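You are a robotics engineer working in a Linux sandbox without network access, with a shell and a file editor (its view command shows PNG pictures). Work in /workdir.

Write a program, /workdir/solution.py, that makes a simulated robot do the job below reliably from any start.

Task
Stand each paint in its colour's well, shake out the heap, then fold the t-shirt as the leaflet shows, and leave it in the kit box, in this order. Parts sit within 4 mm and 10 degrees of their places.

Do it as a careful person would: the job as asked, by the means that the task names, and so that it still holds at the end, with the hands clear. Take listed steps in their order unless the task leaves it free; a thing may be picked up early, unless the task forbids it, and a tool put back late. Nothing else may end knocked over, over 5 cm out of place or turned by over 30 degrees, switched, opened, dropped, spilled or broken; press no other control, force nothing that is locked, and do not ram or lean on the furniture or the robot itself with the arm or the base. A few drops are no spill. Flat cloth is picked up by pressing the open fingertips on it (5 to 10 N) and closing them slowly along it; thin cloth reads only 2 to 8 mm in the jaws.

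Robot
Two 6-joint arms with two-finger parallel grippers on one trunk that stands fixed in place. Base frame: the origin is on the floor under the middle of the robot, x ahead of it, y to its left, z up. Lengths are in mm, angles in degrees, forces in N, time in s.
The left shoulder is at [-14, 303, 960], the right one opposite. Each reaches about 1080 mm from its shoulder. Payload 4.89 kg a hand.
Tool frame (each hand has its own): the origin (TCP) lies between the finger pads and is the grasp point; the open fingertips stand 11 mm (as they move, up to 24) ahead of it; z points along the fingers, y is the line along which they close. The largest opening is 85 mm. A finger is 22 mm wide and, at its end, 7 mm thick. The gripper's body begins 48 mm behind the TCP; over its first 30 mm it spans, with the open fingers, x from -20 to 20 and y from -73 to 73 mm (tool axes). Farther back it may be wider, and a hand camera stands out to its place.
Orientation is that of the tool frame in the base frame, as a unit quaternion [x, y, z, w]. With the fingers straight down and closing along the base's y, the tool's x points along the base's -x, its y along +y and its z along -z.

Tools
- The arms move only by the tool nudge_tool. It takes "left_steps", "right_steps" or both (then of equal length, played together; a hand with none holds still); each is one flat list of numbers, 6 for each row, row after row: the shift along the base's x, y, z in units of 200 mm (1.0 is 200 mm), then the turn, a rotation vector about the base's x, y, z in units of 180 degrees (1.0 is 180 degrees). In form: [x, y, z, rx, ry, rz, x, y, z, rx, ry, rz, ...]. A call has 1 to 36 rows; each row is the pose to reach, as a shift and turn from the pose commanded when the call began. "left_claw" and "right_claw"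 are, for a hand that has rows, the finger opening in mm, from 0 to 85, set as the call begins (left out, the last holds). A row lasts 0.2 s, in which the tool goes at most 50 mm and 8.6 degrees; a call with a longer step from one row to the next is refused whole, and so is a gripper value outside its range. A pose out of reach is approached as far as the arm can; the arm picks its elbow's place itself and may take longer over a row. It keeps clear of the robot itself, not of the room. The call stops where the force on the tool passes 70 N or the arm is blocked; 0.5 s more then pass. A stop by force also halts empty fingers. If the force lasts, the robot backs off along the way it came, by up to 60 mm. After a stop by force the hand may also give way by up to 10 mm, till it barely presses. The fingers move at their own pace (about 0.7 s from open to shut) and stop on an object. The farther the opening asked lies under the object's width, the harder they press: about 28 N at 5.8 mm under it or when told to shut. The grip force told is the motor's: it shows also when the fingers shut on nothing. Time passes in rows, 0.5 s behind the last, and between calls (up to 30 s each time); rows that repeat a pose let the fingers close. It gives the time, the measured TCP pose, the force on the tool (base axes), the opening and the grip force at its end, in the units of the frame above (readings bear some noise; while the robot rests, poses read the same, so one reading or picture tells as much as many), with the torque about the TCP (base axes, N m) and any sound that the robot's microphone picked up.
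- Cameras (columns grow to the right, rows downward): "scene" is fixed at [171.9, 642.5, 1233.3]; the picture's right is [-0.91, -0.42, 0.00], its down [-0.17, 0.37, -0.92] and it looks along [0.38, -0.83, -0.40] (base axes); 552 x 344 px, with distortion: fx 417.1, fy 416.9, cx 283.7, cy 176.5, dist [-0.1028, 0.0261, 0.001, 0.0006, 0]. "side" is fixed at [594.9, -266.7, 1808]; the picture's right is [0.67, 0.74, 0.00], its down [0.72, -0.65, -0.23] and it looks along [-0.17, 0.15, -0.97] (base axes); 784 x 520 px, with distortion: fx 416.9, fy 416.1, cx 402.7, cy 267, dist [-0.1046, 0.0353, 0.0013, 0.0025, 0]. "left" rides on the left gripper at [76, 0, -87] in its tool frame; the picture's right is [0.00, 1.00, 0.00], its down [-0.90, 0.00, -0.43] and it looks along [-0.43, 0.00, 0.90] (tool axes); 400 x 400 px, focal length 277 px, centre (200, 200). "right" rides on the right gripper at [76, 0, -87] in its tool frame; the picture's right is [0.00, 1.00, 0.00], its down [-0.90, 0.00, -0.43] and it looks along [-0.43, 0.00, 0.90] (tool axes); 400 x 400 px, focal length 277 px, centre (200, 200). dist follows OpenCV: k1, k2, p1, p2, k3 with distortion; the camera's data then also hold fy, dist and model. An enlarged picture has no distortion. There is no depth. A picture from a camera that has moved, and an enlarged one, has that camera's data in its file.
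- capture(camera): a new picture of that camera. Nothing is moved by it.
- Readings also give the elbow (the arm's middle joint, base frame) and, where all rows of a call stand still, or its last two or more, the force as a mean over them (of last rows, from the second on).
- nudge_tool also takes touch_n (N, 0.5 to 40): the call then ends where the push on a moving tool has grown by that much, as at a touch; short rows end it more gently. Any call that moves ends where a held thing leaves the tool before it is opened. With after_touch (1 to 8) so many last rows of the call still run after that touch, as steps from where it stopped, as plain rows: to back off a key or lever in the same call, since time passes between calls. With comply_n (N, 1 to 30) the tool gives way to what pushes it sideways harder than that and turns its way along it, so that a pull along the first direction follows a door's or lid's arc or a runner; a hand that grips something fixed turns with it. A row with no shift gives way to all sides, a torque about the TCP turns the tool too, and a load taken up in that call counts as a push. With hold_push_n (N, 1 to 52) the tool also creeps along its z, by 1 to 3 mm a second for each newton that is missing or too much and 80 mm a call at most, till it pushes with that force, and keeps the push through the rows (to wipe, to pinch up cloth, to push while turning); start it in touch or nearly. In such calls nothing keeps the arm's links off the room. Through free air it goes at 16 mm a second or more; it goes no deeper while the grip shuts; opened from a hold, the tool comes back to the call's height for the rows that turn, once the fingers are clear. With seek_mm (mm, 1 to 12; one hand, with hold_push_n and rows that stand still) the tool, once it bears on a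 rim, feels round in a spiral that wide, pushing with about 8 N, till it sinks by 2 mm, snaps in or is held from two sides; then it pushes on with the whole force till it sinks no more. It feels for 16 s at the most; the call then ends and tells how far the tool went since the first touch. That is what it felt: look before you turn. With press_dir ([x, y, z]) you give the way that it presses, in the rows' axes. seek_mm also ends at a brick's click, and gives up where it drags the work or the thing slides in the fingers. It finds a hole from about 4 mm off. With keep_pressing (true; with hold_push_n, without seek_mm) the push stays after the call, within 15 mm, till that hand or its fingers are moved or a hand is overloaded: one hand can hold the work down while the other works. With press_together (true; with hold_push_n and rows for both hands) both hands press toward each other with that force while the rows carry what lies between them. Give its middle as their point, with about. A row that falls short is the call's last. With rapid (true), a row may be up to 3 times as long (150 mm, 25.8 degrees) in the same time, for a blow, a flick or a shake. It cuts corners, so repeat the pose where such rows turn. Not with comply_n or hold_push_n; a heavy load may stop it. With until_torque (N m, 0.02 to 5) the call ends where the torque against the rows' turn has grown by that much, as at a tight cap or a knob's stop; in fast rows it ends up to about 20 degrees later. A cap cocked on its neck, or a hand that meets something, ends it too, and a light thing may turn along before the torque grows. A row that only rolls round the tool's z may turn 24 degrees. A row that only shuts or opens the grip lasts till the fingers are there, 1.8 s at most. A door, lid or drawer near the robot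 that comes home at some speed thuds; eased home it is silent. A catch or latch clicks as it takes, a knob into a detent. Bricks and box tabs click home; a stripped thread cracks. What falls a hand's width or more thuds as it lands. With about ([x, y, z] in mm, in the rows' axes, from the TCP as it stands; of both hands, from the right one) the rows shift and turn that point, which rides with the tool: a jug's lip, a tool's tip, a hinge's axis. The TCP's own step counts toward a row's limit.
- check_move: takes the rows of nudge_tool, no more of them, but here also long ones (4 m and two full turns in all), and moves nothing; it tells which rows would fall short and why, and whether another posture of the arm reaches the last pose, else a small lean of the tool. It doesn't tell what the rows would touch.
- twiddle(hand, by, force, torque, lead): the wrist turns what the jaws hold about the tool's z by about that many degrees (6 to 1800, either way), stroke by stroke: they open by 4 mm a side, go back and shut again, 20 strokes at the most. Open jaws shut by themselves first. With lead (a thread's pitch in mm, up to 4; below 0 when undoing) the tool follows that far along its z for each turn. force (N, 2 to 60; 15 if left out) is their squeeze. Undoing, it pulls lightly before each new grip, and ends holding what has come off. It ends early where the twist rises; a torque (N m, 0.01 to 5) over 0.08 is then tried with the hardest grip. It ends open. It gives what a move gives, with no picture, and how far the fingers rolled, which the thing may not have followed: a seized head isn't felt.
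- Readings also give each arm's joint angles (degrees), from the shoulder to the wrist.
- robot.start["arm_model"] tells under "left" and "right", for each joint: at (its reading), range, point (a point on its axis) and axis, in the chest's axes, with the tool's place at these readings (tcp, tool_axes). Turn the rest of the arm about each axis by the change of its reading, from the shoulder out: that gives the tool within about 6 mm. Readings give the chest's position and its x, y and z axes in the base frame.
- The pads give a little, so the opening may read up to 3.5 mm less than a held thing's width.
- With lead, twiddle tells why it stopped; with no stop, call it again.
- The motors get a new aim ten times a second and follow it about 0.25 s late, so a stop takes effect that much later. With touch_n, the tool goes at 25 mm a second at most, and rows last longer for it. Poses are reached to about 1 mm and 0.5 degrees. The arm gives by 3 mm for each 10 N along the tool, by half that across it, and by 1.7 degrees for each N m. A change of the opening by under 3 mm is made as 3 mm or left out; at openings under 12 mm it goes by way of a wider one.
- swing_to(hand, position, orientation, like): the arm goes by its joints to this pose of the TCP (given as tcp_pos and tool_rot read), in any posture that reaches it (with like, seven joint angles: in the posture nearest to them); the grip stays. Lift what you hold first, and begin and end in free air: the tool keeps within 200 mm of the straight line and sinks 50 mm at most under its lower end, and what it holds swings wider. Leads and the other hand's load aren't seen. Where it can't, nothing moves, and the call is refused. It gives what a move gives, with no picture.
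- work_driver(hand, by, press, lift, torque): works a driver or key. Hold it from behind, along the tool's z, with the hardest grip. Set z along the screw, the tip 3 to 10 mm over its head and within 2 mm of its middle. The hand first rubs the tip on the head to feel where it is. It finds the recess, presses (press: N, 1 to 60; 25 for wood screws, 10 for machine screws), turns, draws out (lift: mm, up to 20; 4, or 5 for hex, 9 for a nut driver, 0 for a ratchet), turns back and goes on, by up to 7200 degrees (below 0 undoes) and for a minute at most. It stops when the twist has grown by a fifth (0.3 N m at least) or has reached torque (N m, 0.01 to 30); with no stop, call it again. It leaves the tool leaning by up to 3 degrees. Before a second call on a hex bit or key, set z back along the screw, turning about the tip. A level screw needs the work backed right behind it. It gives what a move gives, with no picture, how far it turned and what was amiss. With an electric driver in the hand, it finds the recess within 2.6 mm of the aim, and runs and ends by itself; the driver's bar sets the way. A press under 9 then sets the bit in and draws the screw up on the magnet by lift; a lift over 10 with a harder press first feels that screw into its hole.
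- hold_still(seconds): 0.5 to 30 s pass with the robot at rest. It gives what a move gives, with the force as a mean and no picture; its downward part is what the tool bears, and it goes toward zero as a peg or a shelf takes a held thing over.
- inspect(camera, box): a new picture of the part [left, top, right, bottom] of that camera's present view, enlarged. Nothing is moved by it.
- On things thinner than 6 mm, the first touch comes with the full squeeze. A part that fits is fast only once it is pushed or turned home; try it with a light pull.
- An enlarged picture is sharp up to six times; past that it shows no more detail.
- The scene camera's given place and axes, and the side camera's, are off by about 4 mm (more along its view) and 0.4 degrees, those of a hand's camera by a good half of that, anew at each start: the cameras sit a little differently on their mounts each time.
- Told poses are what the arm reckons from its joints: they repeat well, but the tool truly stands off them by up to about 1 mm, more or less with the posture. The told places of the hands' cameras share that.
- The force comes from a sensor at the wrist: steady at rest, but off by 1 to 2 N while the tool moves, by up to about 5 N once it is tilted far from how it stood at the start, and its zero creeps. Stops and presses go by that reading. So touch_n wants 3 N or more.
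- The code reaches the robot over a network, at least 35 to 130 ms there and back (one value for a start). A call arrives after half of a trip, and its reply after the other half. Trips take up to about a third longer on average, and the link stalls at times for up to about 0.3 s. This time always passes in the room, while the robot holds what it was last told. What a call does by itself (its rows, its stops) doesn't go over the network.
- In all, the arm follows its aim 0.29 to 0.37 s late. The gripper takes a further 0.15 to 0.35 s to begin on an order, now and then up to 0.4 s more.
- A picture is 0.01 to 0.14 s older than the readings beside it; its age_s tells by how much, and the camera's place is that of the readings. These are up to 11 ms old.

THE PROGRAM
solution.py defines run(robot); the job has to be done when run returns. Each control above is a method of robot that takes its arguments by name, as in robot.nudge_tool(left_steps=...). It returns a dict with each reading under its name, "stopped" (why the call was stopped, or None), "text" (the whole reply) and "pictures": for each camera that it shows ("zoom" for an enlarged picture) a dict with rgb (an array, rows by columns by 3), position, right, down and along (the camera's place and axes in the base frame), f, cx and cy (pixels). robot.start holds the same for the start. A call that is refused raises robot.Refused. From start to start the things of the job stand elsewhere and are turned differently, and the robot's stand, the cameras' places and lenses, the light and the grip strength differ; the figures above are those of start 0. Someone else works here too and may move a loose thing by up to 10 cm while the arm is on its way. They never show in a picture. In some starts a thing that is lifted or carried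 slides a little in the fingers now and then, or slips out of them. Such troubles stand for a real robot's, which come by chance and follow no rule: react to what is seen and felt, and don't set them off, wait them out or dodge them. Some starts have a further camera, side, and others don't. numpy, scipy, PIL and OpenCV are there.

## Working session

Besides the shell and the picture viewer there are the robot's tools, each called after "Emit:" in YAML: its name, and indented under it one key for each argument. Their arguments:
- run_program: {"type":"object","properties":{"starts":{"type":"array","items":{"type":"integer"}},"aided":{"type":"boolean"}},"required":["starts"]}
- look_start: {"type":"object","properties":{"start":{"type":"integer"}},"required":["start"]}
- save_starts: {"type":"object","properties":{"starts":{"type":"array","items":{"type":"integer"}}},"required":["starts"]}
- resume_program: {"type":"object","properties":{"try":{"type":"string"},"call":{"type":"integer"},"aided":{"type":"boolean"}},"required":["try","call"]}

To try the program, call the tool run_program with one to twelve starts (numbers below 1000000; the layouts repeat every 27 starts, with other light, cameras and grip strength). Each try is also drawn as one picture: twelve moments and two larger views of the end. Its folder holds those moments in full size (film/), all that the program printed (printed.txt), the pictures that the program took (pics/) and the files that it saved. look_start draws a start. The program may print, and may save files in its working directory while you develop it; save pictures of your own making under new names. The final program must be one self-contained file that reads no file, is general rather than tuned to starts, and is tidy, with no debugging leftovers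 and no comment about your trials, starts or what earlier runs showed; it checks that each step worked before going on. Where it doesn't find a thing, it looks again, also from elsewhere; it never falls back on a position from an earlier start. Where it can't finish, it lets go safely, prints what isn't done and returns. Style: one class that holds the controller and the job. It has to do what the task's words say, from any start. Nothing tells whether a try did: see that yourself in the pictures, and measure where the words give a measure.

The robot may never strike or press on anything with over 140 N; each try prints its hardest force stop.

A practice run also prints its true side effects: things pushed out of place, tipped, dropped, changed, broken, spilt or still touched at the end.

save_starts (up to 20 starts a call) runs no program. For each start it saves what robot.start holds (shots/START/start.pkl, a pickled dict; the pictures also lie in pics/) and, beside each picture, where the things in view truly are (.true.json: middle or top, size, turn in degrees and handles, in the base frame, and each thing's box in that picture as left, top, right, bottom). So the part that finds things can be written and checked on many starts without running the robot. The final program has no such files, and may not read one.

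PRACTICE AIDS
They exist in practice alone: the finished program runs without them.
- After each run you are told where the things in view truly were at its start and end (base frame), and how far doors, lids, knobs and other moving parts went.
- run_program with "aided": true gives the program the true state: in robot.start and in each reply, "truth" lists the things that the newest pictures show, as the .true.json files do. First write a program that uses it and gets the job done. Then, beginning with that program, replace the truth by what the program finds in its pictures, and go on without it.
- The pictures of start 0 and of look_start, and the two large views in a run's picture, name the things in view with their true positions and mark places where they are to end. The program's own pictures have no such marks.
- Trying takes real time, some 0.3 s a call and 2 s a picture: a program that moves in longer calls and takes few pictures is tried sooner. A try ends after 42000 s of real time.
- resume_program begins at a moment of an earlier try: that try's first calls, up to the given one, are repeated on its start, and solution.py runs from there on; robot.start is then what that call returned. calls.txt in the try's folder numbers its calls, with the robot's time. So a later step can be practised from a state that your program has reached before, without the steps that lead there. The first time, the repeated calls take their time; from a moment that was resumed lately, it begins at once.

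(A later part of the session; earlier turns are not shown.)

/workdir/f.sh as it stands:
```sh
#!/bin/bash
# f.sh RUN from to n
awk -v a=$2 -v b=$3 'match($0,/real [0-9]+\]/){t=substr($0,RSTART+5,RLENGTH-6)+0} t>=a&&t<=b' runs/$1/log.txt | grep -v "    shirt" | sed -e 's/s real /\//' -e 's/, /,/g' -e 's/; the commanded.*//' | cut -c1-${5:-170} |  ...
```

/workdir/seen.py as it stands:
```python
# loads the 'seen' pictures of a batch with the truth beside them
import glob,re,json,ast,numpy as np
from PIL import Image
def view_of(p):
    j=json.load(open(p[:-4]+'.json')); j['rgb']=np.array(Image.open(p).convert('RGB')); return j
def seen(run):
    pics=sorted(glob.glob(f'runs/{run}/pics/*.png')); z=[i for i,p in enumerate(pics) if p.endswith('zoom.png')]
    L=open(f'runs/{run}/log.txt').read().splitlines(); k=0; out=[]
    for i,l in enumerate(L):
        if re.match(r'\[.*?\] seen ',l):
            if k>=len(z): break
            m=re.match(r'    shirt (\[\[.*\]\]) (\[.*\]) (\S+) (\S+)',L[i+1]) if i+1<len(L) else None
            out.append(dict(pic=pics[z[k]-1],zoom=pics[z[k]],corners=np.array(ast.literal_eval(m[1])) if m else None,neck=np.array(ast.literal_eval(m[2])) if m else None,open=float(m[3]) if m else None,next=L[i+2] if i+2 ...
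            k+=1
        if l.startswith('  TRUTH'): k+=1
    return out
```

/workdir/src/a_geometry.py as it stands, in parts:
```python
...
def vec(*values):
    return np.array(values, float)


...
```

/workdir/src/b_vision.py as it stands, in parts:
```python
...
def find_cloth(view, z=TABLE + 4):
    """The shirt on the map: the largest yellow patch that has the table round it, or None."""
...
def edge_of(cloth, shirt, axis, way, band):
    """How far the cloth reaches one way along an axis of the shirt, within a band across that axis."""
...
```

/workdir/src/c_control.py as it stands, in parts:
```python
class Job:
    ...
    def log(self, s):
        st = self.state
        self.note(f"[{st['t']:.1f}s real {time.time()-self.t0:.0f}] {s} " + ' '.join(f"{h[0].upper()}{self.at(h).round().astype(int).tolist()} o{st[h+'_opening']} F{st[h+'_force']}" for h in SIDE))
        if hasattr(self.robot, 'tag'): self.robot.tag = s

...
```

View /workdir/view/m.png

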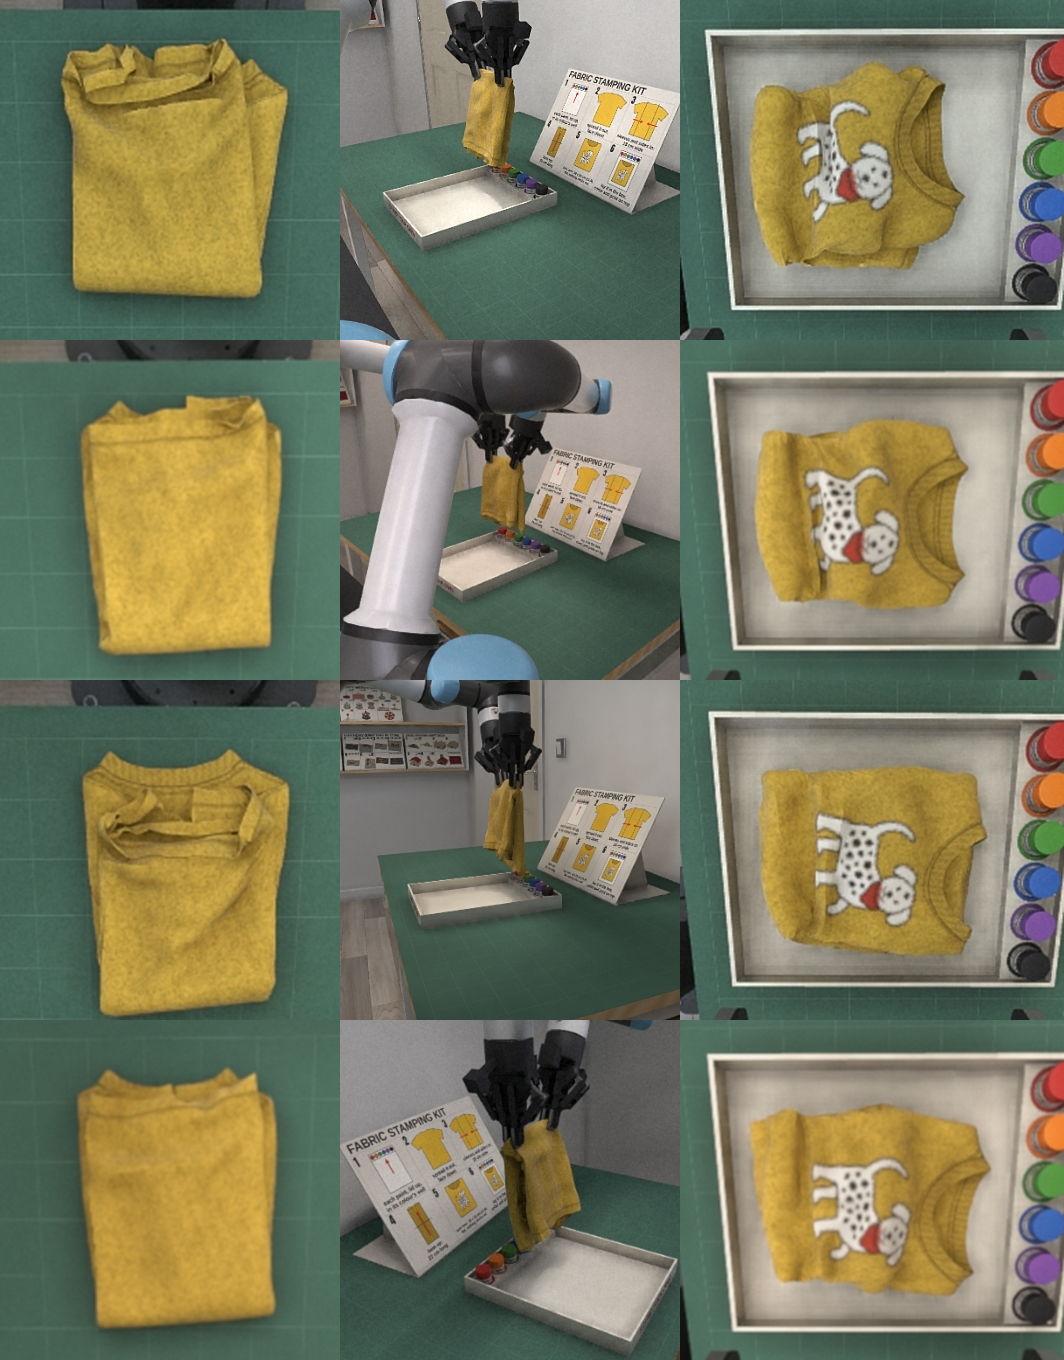

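```bash
cd /workdir; cat > v13.py <<'E'
import sys,glob,re, solution as S, numpy as np
from seen import seen, view_of
np.set_printoptions(legacy='1.25',suppress=True)
for d in sorted(glob.glob(f'runs/{sys.argv[1]}_*')):
    run=d[5:]; L=open(d+'/log.txt').read().splitlines(); sn=seen(run); k=-1; out=run[9:]+' '
    for i,l in enumerate(L):
        if re.match(r'\[.*?\] seen ',l): k+=1
        if l.startswith('  strip') or l.startswith('  packet'):
            sh=S.vec(*map(float,re.search(r'\[(.*?)\]',l)[1].split())); cl=S.find_cloth(view_of(sn[k]['pic']))
            vs=(70,140,210,300,390) if 'strip' in l else (60,120,180)
            e=np.array([[S.edge_of(cl,sh,1,s,(v-30,v+30)) for s in (1,-1)] for v in vs])
            out+=f"c{e.mean(1).round().astype(int).tolist()} w{(e[:,0]-e[:,1]).round().astype(int).tolist()} ".replace(', ',',')
        if 'over box' in l: out+=' '.join(re.findall(r' o([\d.]+)',l))
        if l.startswith('  in box'): out+=l[8:16]; break
    print(out)
E
python v13.py 015; grep -h "  edge" runs/015_*/log.txt | awk '{printf "%s%s", $0, (NR%2?"":"\n")}' | tr -s ' ' | head -12; grep -h "  side" runs/015_*/log.txt | sed 's/\.0//g' | awk '{printf "%s%s", $0, (NR%2?"":"\n")}' | tr -s ' '| head -12
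```

```text
135 c[13,8,2,-5,-10] w[160,159,160,164,165] c[-1,0,-1] w[184,176,166] 6.9 7.1 177 225
138 c[1,-1,-1,0,-3] w[176,162,159,164,166] c[-2,0,4] w[178,169,165] 4.7 6.0 181 217
140 c[5,-2,-5,-10,-13] w[174,164,166,168,168] c[-1,-4,-7] w[184,173,163] 3.6 6.8 186 228
144 c[8,6,5,-1,-6] w[168,165,163,166,163] c[3,1,1] w[185,178,168] 5.9 6.8 178 218
145 c[2,-3,-3,-3,-3] w[181,167,166,168,167] c[2,-2,-1] w[188,177,171] 7.2 7.6 187 220
149 c[1,-1,-1,-1,-3] w[174,169,166,166,163] c[0,-1,1] w[176,170,168] 6.8 7.3 180 229
150 c[11,6,1,-3,-8] w[170,166,168,166,164] c[3,-2,-7] w[188,181,176] 8.4 7.2 190 206
154 c[4,0,-3,-7,-9] w[175,168,166,164,156] c[2,-1,-2] w[178,174,169] 5.6 6.8 177 216
157 c[2,0,-1,0,0] w[168,164,162,164,160] c[-1,-1,2] w[176,168,162] 7.6 7.6 178 204
159 c[3,2,2,0,-5] w[169,163,167,168,168] c[-2,2,9] w[172,168,170] 7.3 7.6 171 218
160 c[1,1,-1,-4,-7] w[173,168,168,168,166] c[0,0,3] w[176,174,167] 7.5 6.5 188 213
161 c[0,1,2,-1,-3] w[174,168,168,168,164] c[0,0,1] w[174,172,168] 7.6 6.8 171 224
 edge [75, 77, 80, 82, 85, 89, 94, 96] edge [-58, -65, -67, -72, -76, -81, -86, -90]
 edge [107, 104, 93, 85, 85, 88, 90, 90] edge [-88, -87, -84, -82, -80, -82, -82, -85]
 edge [92, 84, 78, 78, 79, 83, 87, 90] edge [-75, -75, -76, -78, -81, -85, -86, -88]
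 edge [88, 87, 85, 87, 90, 93, 96, 96] edge [-72, -76, -77, -77, -80, -85, -90, -90]
 edge [104, 98, 89, 87, 90, 93, 97, 101] edge [-89, -89, -88, -88, -88, -89, -90, -90]
 edge [96, 96, 94, 94, 98, 100, 102, 106] edge [-83, -85, -84, -82, -81, -81, -81, -82]
 edge [81, 82, 81, 84, 90, 91, 93, 95] edge [-67, -74, -78, -81, -84, -87, -90, -92]
 edge [91, 87, 84, 86, 90, 95, 99, 101] edge [-83, -83, -83, -83, -85, -86, -87, -85]
 edge [94, 91, 88, 86, 88, 92, 95, 98] edge [-81, -83, -83, -83, -83, -83, -83, -81]
 edge [79, 79, 77, 79, 85, 86, 88, 88] edge [-80, -81, -78, -80, -82, -84, -88, -90]
 edge [81, 85, 83, 83, 88, 91, 92, 93] edge [-87, -86, -84, -85, -85, -86, -89, -89]
 edge [91, 92, 90, 89, 92, 92, 91, 91] edge [-89, -89, -86, -84, -85, -86, -88, -89]
 side 1 [[127, 182], [410, 143]] [[125, -6], [410, 49]] side -1 [[113, -170], [403, -144]] [[113, 4], [403, -38]]
 side 1 [[153, 187], [411, 147]] [[125, 5], [411, 45]] side -1 [[140, -198], [418, -137]] [[125, 16], [418, -45]]
 side 1 [[147, 196], [411, 150]] [[125, -20], [411, 42]] side -1 [[119, -168], [411, -141]] [[119, 2], [411, -41]]
 side 1 [[129, 170], [410, 147]] [[125, 6], [410, 45]] side -1 [[128, -173], [405, -145]] [[125, 7], [405, -37]]
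 side 1 [[151, 186], [411, 148]] [[125, 6], [411, 44]] side -1 [[121, -208], [406, -147]] [[121, 26], [406, -35]]
 side 1 [[133, 170], [412, 149]] [[125, 22], [412, 43]] side -1 [[134, -193], [413, -154]] [[125, 11], [413, -28]]
 side 1 [[129, 173], [410, 146]] [[125, 11], [410, 46]] side -1 [[123, -191], [405, -142]] [[123, 17], [405, -40]]
 side 1 [[138, 177], [410, 148]] [[125, 15], [410, 44]] side -1 [[105, -207], [406, -146]] [[105, 25], [406, -36]]
 side 1 [[132, 211], [411, 145]] [[125, -27], [411, 47]] side -1 [[130, -211], [407, -148]] [[125, 37], [407, -34]]
 side 1 [[135, 176], [412, 143]] [[125, 0], [412, 49]] side -1 [[110, -196], [408, -137]] [[110, 30], [408, -45]]
 side 1 [[131, 176], [410, 148]] [[125, 16], [410, 44]] side -1 [[114, -205], [409, -144]] [[114, 23], [409, -38]]
 side 1 [[126, 208], [410, 144]] [[125, -16], [410, 48]] side -1 [[143, -178], [413, -138]] [[125, -4], [413, -44]]
```

```bash
cd /workdir; for d in runs/015_*; do grep -B2 -E "^  top -?[0-9]{1,2} " $d/log.txt | grep -E "shirt|hem" | sed -e 's/.*\] \([0-9.]*\) \([0-9.]*\)$/\1/' -e 's/.*area //' | tr '\n' ' '; grep -m1 HEMLAY $d/log.txt; done; for s in 144 145; do grep -A14 HEMLAY runs/015_start$s/log.txt | grep -E "pressed|pinched|shaken|laid|seen" | cut -c1-150; done; ./f.sh 015_start159 1300 2000 14 130
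```

```text
0.84 123440 0.92 135984   HEMLAY F
0.95 138300   HEMLAY F
0.94 147044   HEMLAY W
0.94 142256   HEMLAY F
0.95 145288   HEMLAY W
0.93 140744   HEMLAY F
0.93 141552 0.92 140496   HEMLAY F
0.94 142872   HEMLAY F
0.99 146328 0.9 136660   HEMLAY W
0.87 130196 0.94 142220   HEMLAY F
0.96 145792   HEMLAY W
0.95 139576   HEMLAY F
[280.2s real 3009] pressed [3.6 3.4] L[552, 148, 766, -90, 0, 0] o32.4 F[-0.9, 0.2, 4.1] R[550, -132, 765, 90, 0, 0] o32.4 F[0.0, 0.1, 3.6]
[281.1s real 3039] pressed [5.1 5. ] L[553, 148, 765, -90, 0, 0] o32.4 F[-1.4, -0.1, 5.6] R[550, -132, 765, 90, 0, 0] o32.4 F[-0.4, -0.5, 5.2]
[283.0s real 3090] pinched L[552, 148, 771, -90, 0, 0] o2.3 F[0.1, 0.0, -0.3] R[550, -132, 771, 90, 0, 0] o2.0 F[-0.3, 0.2, 0.2]
[288.9s real 3219] shaken L[359, 149, 1264, -90, 0, 0] o2.3 F[-1.0, 0.0, -0.9] R[360, -129, 1264, 90, 0, 0] o2.0 F[-0.4, 0.1, 0.5]
[294.3s real 3337] laid L[643, 149, 775, -90, 0, 0] o2.3 F[-0.6, 0.1, -0.5] R[643, -129, 774, 90, 0, 0] o2.0 F[-0.1, 0.1, 0.6]
[300.7s real 3393] seen L[476, 11, 1259, 0, -12, 0] o84.8 F[-0.5, 0.3, -1.1] R[580, -480, 1121, -7, 0, 0] o28.1 F[0.0, 0.1, 0.1]
[307.0s real 3424] pressed [3.1 3. ] L[643, 155, 766, 2, 0, 0] o29.5 F[-1.4, 1.1, 3.2] R[362, 171, 766, 1, 0, 0] o31.1 F[-0.5, -0.5, 3.9]
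[307.9s real 3447] pressed [4.1 7. ] L[643, 155, 765, 2, 0, 0] o30.1 F[-2.7, 1.4, 7.2] R[362, 171, 765, 1, 0, 0] o31.1 F[-0.5, -0.5, 4.9]
[250.2s real 2627] pressed [4.5 3.4] L[582, 55, 766, -112, 0, 0] o32.8 F[-0.7, -0.2, 4.9] R[478, -204, 766, 68, 0, 0] o32.0 F[0.6, 0.0, 3.2]
[251.1s real 2646] pressed [5.3 5.8] L[582, 55, 766, -112, 0, 0] o32.8 F[-0.6, 0.1, 5.7] R[478, -204, 766, 68, 0, 0] o32.0 F[0.2, -0.4, 5.6]
[257.0s real 2796] pinched L[582, 55, 771, -112, 0, 0] o5.6 F[-0.3, -0.6, 0.4] R[478, -204, 771, 68, 0, 0] o2.8 F[0.4, 0.4, -0.6]
[262.2s real 2913] shaken L[498, 80, 1264, -105, 0, 0] o5.2 F[0.1, 0.0, 0.3] R[426, -188, 1264, 75, 0, 0] o2.8 F[0.8, 0.5, -0.6]
[274.0s real 3188] laid L[651, 32, 774, -105, 12, 11] o5.2 F[0.5, -0.6, -0.5] R[584, -231, 774, 75, 0, 0] o2.8 F[0.0, 0.4, -0.2]
[279.4s real 3239] seen L[459, -39, 1260, 0, -12, 0] o85.2 F[-0.4, -0.1, 0.0] R[580, -480, 1120, -7, 0, 0] o28.0 F[0.7, 0.3, -0.6]
[284.9s real 3265] pressed [6.1 2.7] L[416, 148, 766, -15, 0, 0] o30.8 F[-0.7, 0.3, 6.4] R[657, 46, 766, -14, 0, 0] o30.8 F[1.3, 0.7, 3.0]
[285.8s real 3291] pressed [6.5 4.5] L[416, 148, 766, -15, 0, 0] o30.8 F[-0.8, 0.1, 6.8] R[658, 46, 766, -14, 0, 0] o31.2 F[0.1, 0.5, 4.8]
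[200.5/1317] pressed [8.2 2.5] L[455,245,766,76,0,0] o32.1 F[-0.6,-0.5,8.1] R[274,-155,765,75,0,0] o32.1 F[-0.4,0.4,2.6]
[201.4/1339] pressed [4.4 2.9] L[455,245,767,76,0,0] o31.6 F[-0.1,-1.2,4.3] R[274,-155,765,75,0,0] o31.6 F[-0.7,-0.2,3.0]
[207.3/1522] pinched L[454,245,774,76,0,0] o4.9 F[0.3,0.3,0.0] R[274,-155,772,75,0,0] o5.9 F[0.0,0.1,-0.4]
  stopped: stopped in row 17 (left hand): the held thing left the tool
[214.7/1747] taut 516 L[461,345,1204,90,0,0] o0.0 F[-0.5,-0.8,0.1] R[460,-185,1204,90,0,0] o5.9 F[0.0,0.2,-0.7]
[215.7/1781] MISS the t-shirt slipped or caught L[459,338,1204,90,0,0] o0.0 F[0.4,-0.2,0.2] R[460,-178,1204,90,0,0] o5.9 F[0.0,0.4
```

```bash
cd /workdir && wc -l src/*.py && cat src/e_cloth.py
```

```text
  278 src/a_geometry.py
  262 src/b_vision.py
  139 src/c_control.py
  184 src/d_box.py
  349 src/e_cloth.py
   29 src/x_cloth.py
   24 src/x_paints.py
   33 src/x_table.py
 1298 total

    # The t-shirt

    def see_cloth(self):
        """A picture of the shirt from above, and the shirt on the map."""
        middle = put(self.spot, (190, 0))
        for hand, xy in (("left", middle), ("right", vec(660, -150)), ("left", middle + (0, 350)), ("right", middle)):
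            view = self.look(hand, vantage(hand, xy, 620))
            cloth = find_cloth(view)
            if cloth is not None and MAP[cloth].mean(0)[0] > 720:
                hand = "right"
                view = self.look(hand, vantage(hand, MAP[cloth].mean(0) - (30, 50), 400))
                cloth = find_cloth(view)
            if cloth is not None:
                self.middle = MAP[cloth].mean(0)
                self.log('seen'); self.shirt()  #dev
                if self.zooms: self.call('inspect', camera=hand, box=[50, 0, 350, 300])  #dev
                return view, cloth
        raise Miss("the t-shirt is not to be seen")

    def corner(self, cloth, merit):
        """The corner with most merit that is clear of the box and has not been missed before."""
        def worth(points):
            missed = sum(norm(points - xy) < 60 for xy in self.shunned)
            return merit(points) - 300 * missed - 1000 * (beyond(self.box, points) < 45)

        tip, inward = find_tip(cloth, worth)
        if beyond(self.box, tip) < 45:
            raise Miss("the t-shirt lies on the box")
        return vec(*tip + 24 * inward, bearing(inward))

    def holders(self):
        return [hand for hand in self.pinching if self.opening(hand) > 1]

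    def span(self):
        return norm(tip_of(self.at("left")) - tip_of(self.at("right")))

    def press(self, zero, push, spare_table):
        """Brings the hands' push on the cloth to this force; where they feel no cloth, they may stay off the table."""
        for _ in range(4):
            felt = {hand: self.force(hand)[2] - zero[hand] for hand in zero}
            self.log('pressed ' + str(np.round([*felt.values()], 1)))  #dev
            extra = {hand: (force - push) * (force > 1.2 or not spare_table) for hand, force in felt.items()}
            if all(-2 < force < push / 3 for force in extra.values()):
                return
            self.go({hand: self.at(hand) + np.clip(force / 3, -2, 3) * RISE for hand, force in extra.items()})

    def pinch(self, paths, width, push, height=1):
        """Presses the open fingertips on the cloth at the paths' starts, and closes them along it."""
        poses = {hand: path[0] for hand, path in paths.items()}
        self.shunned += [tip_of(q)[:2] for q in poses.values()]
        if not self.reach({hand: q + 70 * RISE for hand, q in poses.items()}, width, sum(paths.values(), [])):
            raise Miss("the hands do not get to the t-shirt")
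        zero = {hand: self.force(hand)[2] for hand in poses}
        for again in range(3):
            self.go({hand: [q + (height + 5) * RISE, q + height * RISE] for hand, q in poses.items()}, step=20)
            self.press({hand: zero[hand] for hand in poses}, push, push < 5 and not again)
            self.pinching = list(paths)
            self.play({hand: [self.at(hand), self.at(hand) + 8 * RISE] for hand in poses}, dict.fromkeys(poses, 0))
            self.log('pinched')  #dev
            poses = {hand: q + vec(*7 * unit(self.middle - tip_of(q)[:2]), 0, 0, 0, 0)
                     for hand, q in poses.items() if not 1.5 < self.opening(hand) < 16}
            if not poses:
                self.shunned = []
                return
            width += 6
            self.move({hand: q + 30 * RISE for hand, q in poses.items()}, claws=dict.fromkeys(poses, width), wait=3)
        raise Miss("the fingers do not get hold of the t-shirt")

    def check_hold(self, arrived=True):
        if not arrived or self.holders() != self.pinching:
            raise Miss("the t-shirt slipped or caught")

    def carry(self, paths, **options):
        self.check_hold(self.move({hand: path[1:] for hand, path in paths.items()}, **options))

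    def follow(self, tracks, **options):
        self.carry(route({hand: self.at(hand) for hand in tracks}, tracks, 15, self.leaflet), **options)

    def put_down(self, width=28):
        self.log('laid')  #dev
        hands, self.pinching = self.pinching, []
        self.ends = [tip_of(self.at(hand))[:2] for hand in hands]
        self.release(hands, width)

    def shake(self, way):
        now = {hand: self.at(hand) for hand in self.pinching}
        self.play({hand: [q + k * vec(*way, 0, 0, 0) for k in (1, 0, 1, 0, 1, 0, 0)] for hand, q in now.items()}, rapid=True)
        self.log('shaken'); self.peek()  #dev
        self.check_hold()

    def lift_one(self, pinch, hand):
        """Lifts the shirt by a corner, shakes it and draws it out across the table."""
        far, near = put(self.spot, [(330, -225 * SIDE[hand]), (60, 235 * SIDE[hand])])
        back = pinch[:2] - (excess(pinch[0], 580) / 2, excess(pinch[0], 700) / 4)
        turn = wrap(natural(hand, far, outward(hand, pinch)) - outward(hand, pinch))
        track = [(*(pinch[:2] + back) / 2, 230, 0), (*back, 540, 0), (far[0], back[1], 620, 0), (*far, 640, turn)]
        track += [(*far + f * (near - far), height, turn) for f, height in ((0, 570), (0.45, 290), (0.9, 45), (1, 12))]
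        paths = self.plan([pinch], [track], 34, 45, [hand])
        self.pinch(paths, 34, 4)
        self.carry({hand: paths[hand][:5]})
        self.shake((0, 0, -70))
        self.carry({hand: paths[hand][4:]})
        self.put_down()

    def abreast(self, span, *rows):
        """Tracks for both hands, side by side, through rows of the distance from the collar's place and the height."""
        return {hand: [(*put(self.spot, (v, side * span / 2)), height, 0) for v, height in rows]
                for hand, side in SIDE.items()}

    def raise_two(self, pinches, turns, span, goal, push):
        """Pinches the shirt with both hands, and lifts it to hang between them."""
        stages = ((0.25, 0.27), (0.65, 0.65), (1, 1))
        tracks = [[(*pinch[:2] + f * (row[:2] - pinch[:2]), rise * row[2], f * turn) for f, rise in stages]
                  for pinch, turn, (row,) in zip(pinches, turns, self.abreast(span, goal).values())]
        paths = self.plan(pinches, tracks, 32, 30 * (push < 5), list(SIDE))
        self.pinch(paths, 32, push)
        self.carry(paths)

    def lift_two(self, pinches):
        """Takes the shirt by two corners, pulls it taut, shakes it and lays it down toward the robot."""
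        pinches = sorted(pinches, key=lambda pinch: -pinch[1])
        turns = [np.clip(wrap(-90 * side - pinch[2]), -70, 70) for side, pinch in zip(SIDE.values(), pinches)]
        self.raise_two(pinches, turns, min(norm((pinches[0] - pinches[1])[:2]) - 10, 440), (250, 440), 4)
        pull = vec(*heading(self.spot[2] + 90) * (530 - self.span()) / 2, 0, 0, 0, 0)
        self.move({hand: self.at(hand) + side * pull for hand, side in SIDE.items()}, step=3, touch_n=4)
        span = self.span() - 14
        self.log(f'taut {span:.0f}')  #dev
        self.follow(self.abreast(span, (250, 440)))
        self.shake((-70, 0, 25))
        near = max(35, 225 - self.spot[0] + 4 * abs(self.spot[2]))
        self.follow(self.abreast(span, (near + 385, 380)), rest=2)
        self.follow(self.abreast(span, (near + 218, 190), (near + 53, 35), (near, 10)), step=38)
        self.put_down()

    def lift_hem(self, cloth, shirt):
        """Takes the shirt by the hem's corners, shakes it and lays it down collar first."""
        self.note('  HEMLAY', self.v['hem'])  #dev
        corners = [nearest(cloth, put(shirt, (LENGTH - 13, side * (BODY - 20))), 11) for side in SIDE.values()]
        span = min(2 * (BODY - 21), norm(corners[0] - corners[1]) + 12)
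        turn = wrap(self.spot[2] - shirt[2])
        self.raise_two([vec(*xy, shirt[2] + 90) for xy in corners], [turn, turn], span, (130 + 120 * (self.v['hem'] == 'W'), 500), 6.5)
        self.shake((-60, 0, 25))
        span, start = self.span(), max(-55, 150 - self.spot[0] + abs(self.spot[2]) * 1.5)
        if self.v['hem'] == 'W':  #dev
            self.follow(self.abreast(span, (385, 470)), rest=2)  #dev
            self.follow(self.abreast(span, (185, 250), (88, 150)), step=100)  #dev
            self.follow(self.abreast(span, (170, 325), (260, 480)))  #dev
        self.follow(self.abreast(span, (start, 470)), rest=2)
        self.follow(self.abreast(span, (186 + 0.55 * start, 235), (359, 35), (414, 10)), step=self.v['speed'])
        self.put_down()

    def open_out(self, cloth, ends):
        """Lifts a crumpled shirt by the corner that hung lowest, and by the one opposite if that is far enough."""
        if self.middle[0] > 720:
            return self.lift_one(self.corner(cloth, lambda p: -0.15 * p[:, 1]), "right")
        first = self.corner(cloth, lambda p: np.mean([norm(p - end) for end in ends or [self.middle]], 0))
        second = self.corner(cloth, lambda p: norm(p - first[:2]))
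        if norm((first - second)[:2]) > 286:
            return self.lift_two([first, second])
        return self.lift_one(first, "left" if first[1] > self.spot[1] + 130 else "right")

    def spread(self):
        """Shakes the shirt out until it lies flat and face down; gives it on the map, with its place."""
        lays = 0
        for _ in range(16):
            if time.time() > self.deadline:
                break
            try:
                self.make_room()
                view, cloth = self.see_cloth()
                misfit, shirt = find_hem(cloth, self.spot[2])
                ends, self.ends, area = self.ends, [], 4 * cloth.sum()
                self.note('  hem', shirt.round(), [round(misfit, 1)], 'print', print_area(view, cloth), 'area', area)  #dev
                if misfit > 8 or area < 72000:
                    self.open_out(cloth, ends)
                    continue
                short = edge_of(cloth, shirt, 0, -1, (-120, 120))
                sleeve = min(side * edge_of(cloth, shirt, 1, side, (0, 240)) for side in SIDE.values())
                self.note('  top', round(short), 'sleeves', np.round([side * edge_of(cloth, shirt, 1, side, (0, 240)) for side in SIDE.values()]))  #dev
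                if short < 60 and print_area(view, cloth) > 3000:
                    self.lift_one(self.corner(cloth, lambda p: -p[:, 1]), "left")
                elif misfit > 3.8 or short > 22 or sleeve < 175 or area < 134000 - 1500 * lays:
                    lays += 1
                    self.lift_hem(cloth, shirt)
                else:
                    return cloth, shirt
            except Miss as miss:
                self.log(f'MISS {miss}')  #dev
                self.recover()
        raise Miss("the t-shirt does not spread out")

    def recover(self):
        """Lays the shirt on the table, if a hand still has it in the air, and frees the hands."""
        hands = [hand for hand in self.holders() if self.at(hand)[2] > TABLE + 120]
        if hands:
            hand, idle, q = hands[0], OTHER[hands[0]], self.at(hands[0])
            way = (((280, -20), 540), ((230, -60), 280), ((130, -130), 15))
            track = [(*tip_of(q)[:2], 540, 0)] + [(*put(self.spot, xy), height, 0) for xy, height in way]
            path = route({hand: q}, {hand: track}, 45, self.leaflet)[hand]
            clear = self.at(idle) + excess(LID + 90, self.at(idle)[2]) * RISE
            self.move({idle: [clear, aside(idle, path)]}, claws={idle: 40}, wait=4)
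            self.move({hand: path[1:]})
            self.ends = [tip_of(self.at(hand))[:2]]
        if self.pinching:
            self.grip(dict.fromkeys(self.pinching, 30), 3)
        self.pinching, self.astray = [], True
        self.let_go()

    def make_room(self):
        """Lifts the shirt out of the box, if it has come to lie there, and slides the box out of the way."""
        while self.astray:
            view = self.look("left", self.above_box("left", 410))
            box = find_box(view)
            self.box = self.box if box is None else box
            points = find_packet(view, self.box)[0]
            points = points[(abs(points - HOLLOW) < (80, 95)).all(1)]
            self.astray = False
            if len(points) > 300:
                self.middle = put(self.box, points.mean(0))
                xy = put(self.box, points[points[:, 1] > points[:, 1].max() - 40].mean(0))
                paths = self.plan([vec(*xy, self.box[2])], [[(*xy, 150, 0)]], 48, 0, ["left"])
                self.pinch(paths, 48, 6, FLOOR - TABLE + 4)
                self.carry(paths)
                self.recover()
        if norm((self.box - self.park)[:2]) > 30 or abs(wrap(self.box[2] - self.park[2])) > 10:
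            self.slide_box(self.park)
            self.log(f'PARKED {self.box.round(1)}')  #dev

    def expect(self, what, value, low, high):
        self.note('  expect', what, np.round(value, 2), 'OK' if low <= value <= high else 'BAD')  #dev
        if not low <= value <= high:
            raise Miss(f"the folded t-shirt's {what} is amiss")

    def fold_over(self, shirt, starts, ends, yaw, width, height, drop):
        """Pinches the shirt at two points of its frame and lays them over at two others."""
        starts, ends = put(shirt, starts), put(shirt, ends)
        tracks = [arch(start, end, drop) for start, end in zip(starts, ends)]
        paths = self.plan([vec(*start, shirt[2] + yaw) for start in starts], tracks, width)
        self.note('  plan', round(effort(paths, self.leaflet)), {h: (p[0].round(), p[-1].round()) for h, p in paths.items()})  #dev
        self.pinch(paths, width, 6.5, height)
        self.carry(paths, step=30)
        self.put_down()
        return self.see_cloth()[1]

    def fold_sides(self, cloth, shirt, fussy):
        """Folds each sleeve and side in; gives the strip on the map, with its place."""
        half = self.v['half']
        for side, give in ((1, 7), (-1, 2)):
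            hem = edge_of(cloth, shirt, 0, 1, side * 110 + vec(-30, 30)), edge_of(cloth, shirt, 1, side, (350, 410))
            starts = np.array([find_cuff(cloth, shirt, side), hem - vec(20, side * 13)])
            ends = starts * (1, -1) + (0, 2 * side * (half + give))
            ends[0, 0] = np.clip(ends[0, 0], 90, 125)
            ends[0, 1] -= side * self.v['more']  #dev
            self.note('  side', side, starts.round().tolist(), ends.round().tolist())  #dev
            cloth = self.fold_over(shirt, starts, ends, 0, 30, 1, 11 - 3 * side)
            self.note('  edge', [round(edge_of(cloth, shirt, 1, side, (v - 25, v + 25))) for v in range(30, 430, 50)])  #dev
            if side > 0:
                near, far = (edge_of(cloth, shirt, 1, side, (v - 40, v + 40)) for v in (90, 360))
                shirt = vec(*put(shirt, (0, near - (far - near) / 3 - half)), shirt[2] + bearing(vec(270, far - near)))
        if fussy:
            self.expect("width", np.ptp(local(shirt, outline(cloth))[:, 1]), 158, 205)
        return cloth, centred(cloth, shirt, (50, 400))

    def fold_hem(self, cloth, shirt, fussy):
        """Folds the hem up; gives the folded shirt's place and length."""
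        starts = np.array([(edge_of(cloth, shirt, 0, 1, (u - 12, u + 12)) - 16, u) for u in (60, -60)])
        ends = starts * (-1, 1) + (2 * self.v['crease'], 0)
        self.note('  strip', shirt.round(), starts[:, 0].round(), ends[:, 0].round())  #dev
        cloth = self.fold_over(shirt, starts, ends, 90, 38, 2, 20)
        shirt = centred(cloth, shirt, (30, 190))
        length = edge_of(cloth, shirt, 0, 1, (-80, 80))
        self.note('  packet', shirt.round(), round(length), np.round(cv2.minAreaRect(np.float32(outline(cloth)))[1]))  #dev
        if fussy:
            self.expect("length", length, 190, 245)
        return shirt, length

    def turn_into_box(self, shirt, length):
        """Takes the folded shirt by its fold, and lays it in the box on its other side."""
        self.slide_box(vec(self.park[0], shirt[1] + 255, self.park[2]))
        hollow = vec(*put(self.box, HOLLOW), self.box[2] + 90)
        turn = wrap(hollow[2] - shirt[2])
        lift = ((length - 50, 80), (length - 130, 190), (length - 130, 290))
        lower = ((105, 290), (105, 225), (18, 118), (-52, 50), (-80, 26))
        pinches, tracks = [], []
        for u in (self.v['u'], -self.v['u']):
            pinches.append(vec(*put(shirt, (length - 16, u)), shirt[2] + 90))
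            tracks.append([(*put(shirt, (v, u)), height, 0) for v, height in lift]
                          + [(*put(hollow, (v, u)), height, turn) for v, height in lower])
        paths = self.plan(pinches, tracks, 44)
        self.note('  plan', round(effort(paths, self.leaflet)), {h: (p[0].round(), p[-1].round()) for h, p in paths.items()})  #dev
        self.pinch(paths, 44, 7.5, 4)
        self.carry({hand: path[:5] for hand, path in paths.items()}, rest=1)
        self.log('over box'); self.peek()  #dev
        self.carry({hand: path[4:] for hand, path in paths.items()}, step=30)
        self.put_down(36)

    def check_packet(self):
        """Makes sure that the shirt lies in the box with its print up, and has the leaflet's size."""
        points, printed = find_packet(self.see_box("left"), self.box)
        if self.zooms: self.call('inspect', camera='left', box=[0, 0, 400, 400])  #dev
        self.note('  TRUTH', self.truth.get('yellow t-shirt'))  #dev
        self.expect("place", len(points), 5000, np.inf)
        width, length = sorted(cv2.minAreaRect(points)[1])
        self.note('  in box', round(width), round(length), 'fill %.2f' % (4 * len(points) / width / length), 'print', 4 * printed.sum(), points.min(0), points.max(0))  #dev
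        self.expect("width", width, FOLDED[1] - 12, FOLDED[1] + 14)
        self.expect("length", length, FOLDED[0] - 12, FOLDED[0] + 14)
        self.expect("outline", 4 * len(points) / width / length, 0.8, 1.1)
        self.expect("print", 4 * printed.sum(), 4000, np.inf)
        self.expect("place", (abs(points - HOLLOW) - (123, 139)).max(), -np.inf, 4)

    def pack_shirt(self):
        """Spreads, folds and packs the shirt, and does it over if it does not come out as the leaflet shows."""
        for attempts_left in range(4, -1, -1):
            last = not attempts_left or time.time() > self.deadline - 8000
            try:
                cloth, shirt = self.fold_sides(*self.spread(), not last)
                self.turn_into_box(*self.fold_hem(cloth, shirt, not last))
                return self.check_packet()
            except Miss as miss:
                self.log(f'MISS {miss}')  #dev
                if last:
                    raise
                self.recover()

    # The whole job

    def clear_hands(self):
        self.reach({hand: aside(hand, self.at(OTHER[hand])) for hand in SIDE}, 85)

    def do(self, what, *steps):
        """Does the steps of a part of the job; if one fails, tells so."""
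        try:
            for step in steps:
                step()
        except Exception as trouble:
            import traceback; self.note(traceback.format_exc()[-600:])  #dev
            print(f"Not done: {what} ({trouble}).")
            return False
        return True

    def work(self):
        if self.do("standing the paints, and so the t-shirt too", self.survey, self.stand_paints):
            home = self.box
            self.log('PAINTS DONE')  #dev
            self.do("folding the t-shirt into the box", self.pack_shirt)
            self.do("putting the box back with its paints", self.recover, lambda: self.slide_box(home), self.stand_paints)
            self.log(f'HOME {self.box.round(1)} {home.round(1)}')  #dev
        self.do("clearing the hands", self.recover, self.clear_hands)
```

```bash
cd /workdir && cat src/x_cloth.py && cat build.py
```

```text
    zooms = True

    def peek(self):
        if self.zooms: self.snap('scene')
        self.shirt()

    def setup(self):
        b = vec(*self.truth['kit box']['centre'][:2]); k = int(norm(BOXES - b).argmin())
        self.v = dict(BASE); self.v.update(VAR.get(k, {})); self.note('variant', k, VAR.get(k))
        self.deadline = time.time() + 8000 + 6500
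        inner = self.see_cloth
        def see_cloth():
            if time.time() - self.t0 > 9500: raise TimeoutError
            return inner()
        self.see_cloth = see_cloth


BOXES = np.array([(421,-195),(463,46),(521,36),(600,-18),(452,8),(471,-42),(454,-55),(353,42),(429,59),(476,-43),(384,23),(414,91),(359,-24),(469,41),(543,123),(490,-27),(480,78),(543,24),(461,93),(468,44),(499,-127),(448,16),(586,103),(550,143),(437,66),(543,78),(484,-39)])
BASE = dict(hem='F', speed=120, half=89, more=0, crease=231, u=58)
W = dict(hem='W', speed=70)
VAR = {19: {}, 24: dict(more=16), 25: W, 26: dict(u=50), 0: dict(more=16, u=50), 3: {}, 5: dict(W, more=16), 9: dict(more=16), 10: dict(W, u=50), 14: {}, 15: dict(more=8), 22: dict(W, more=8)}


def run(robot):
    np.set_printoptions(legacy='1.25', suppress=True)
    job = Job(robot)
    job.setup()
    job.work()
import sys,re
def build(parts,final=False,out='solution.py'):
    s=''.join(open(f'src/{p}.py').read() for p in parts)
    if final:
        s=re.sub(r'#dev\{.*?#dev\}\n','',s,flags=re.S); s=''.join(l for l in s.splitlines(True) if not l.rstrip().endswith('#dev'))
    open(out,'w').write(s)
if __name__=='__main__':
    a=[x for x in sys.argv[1:] if x!='final']
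    build(['a_geometry','b_vision','c_control','d_box']+a,'final' in sys.argv)
```

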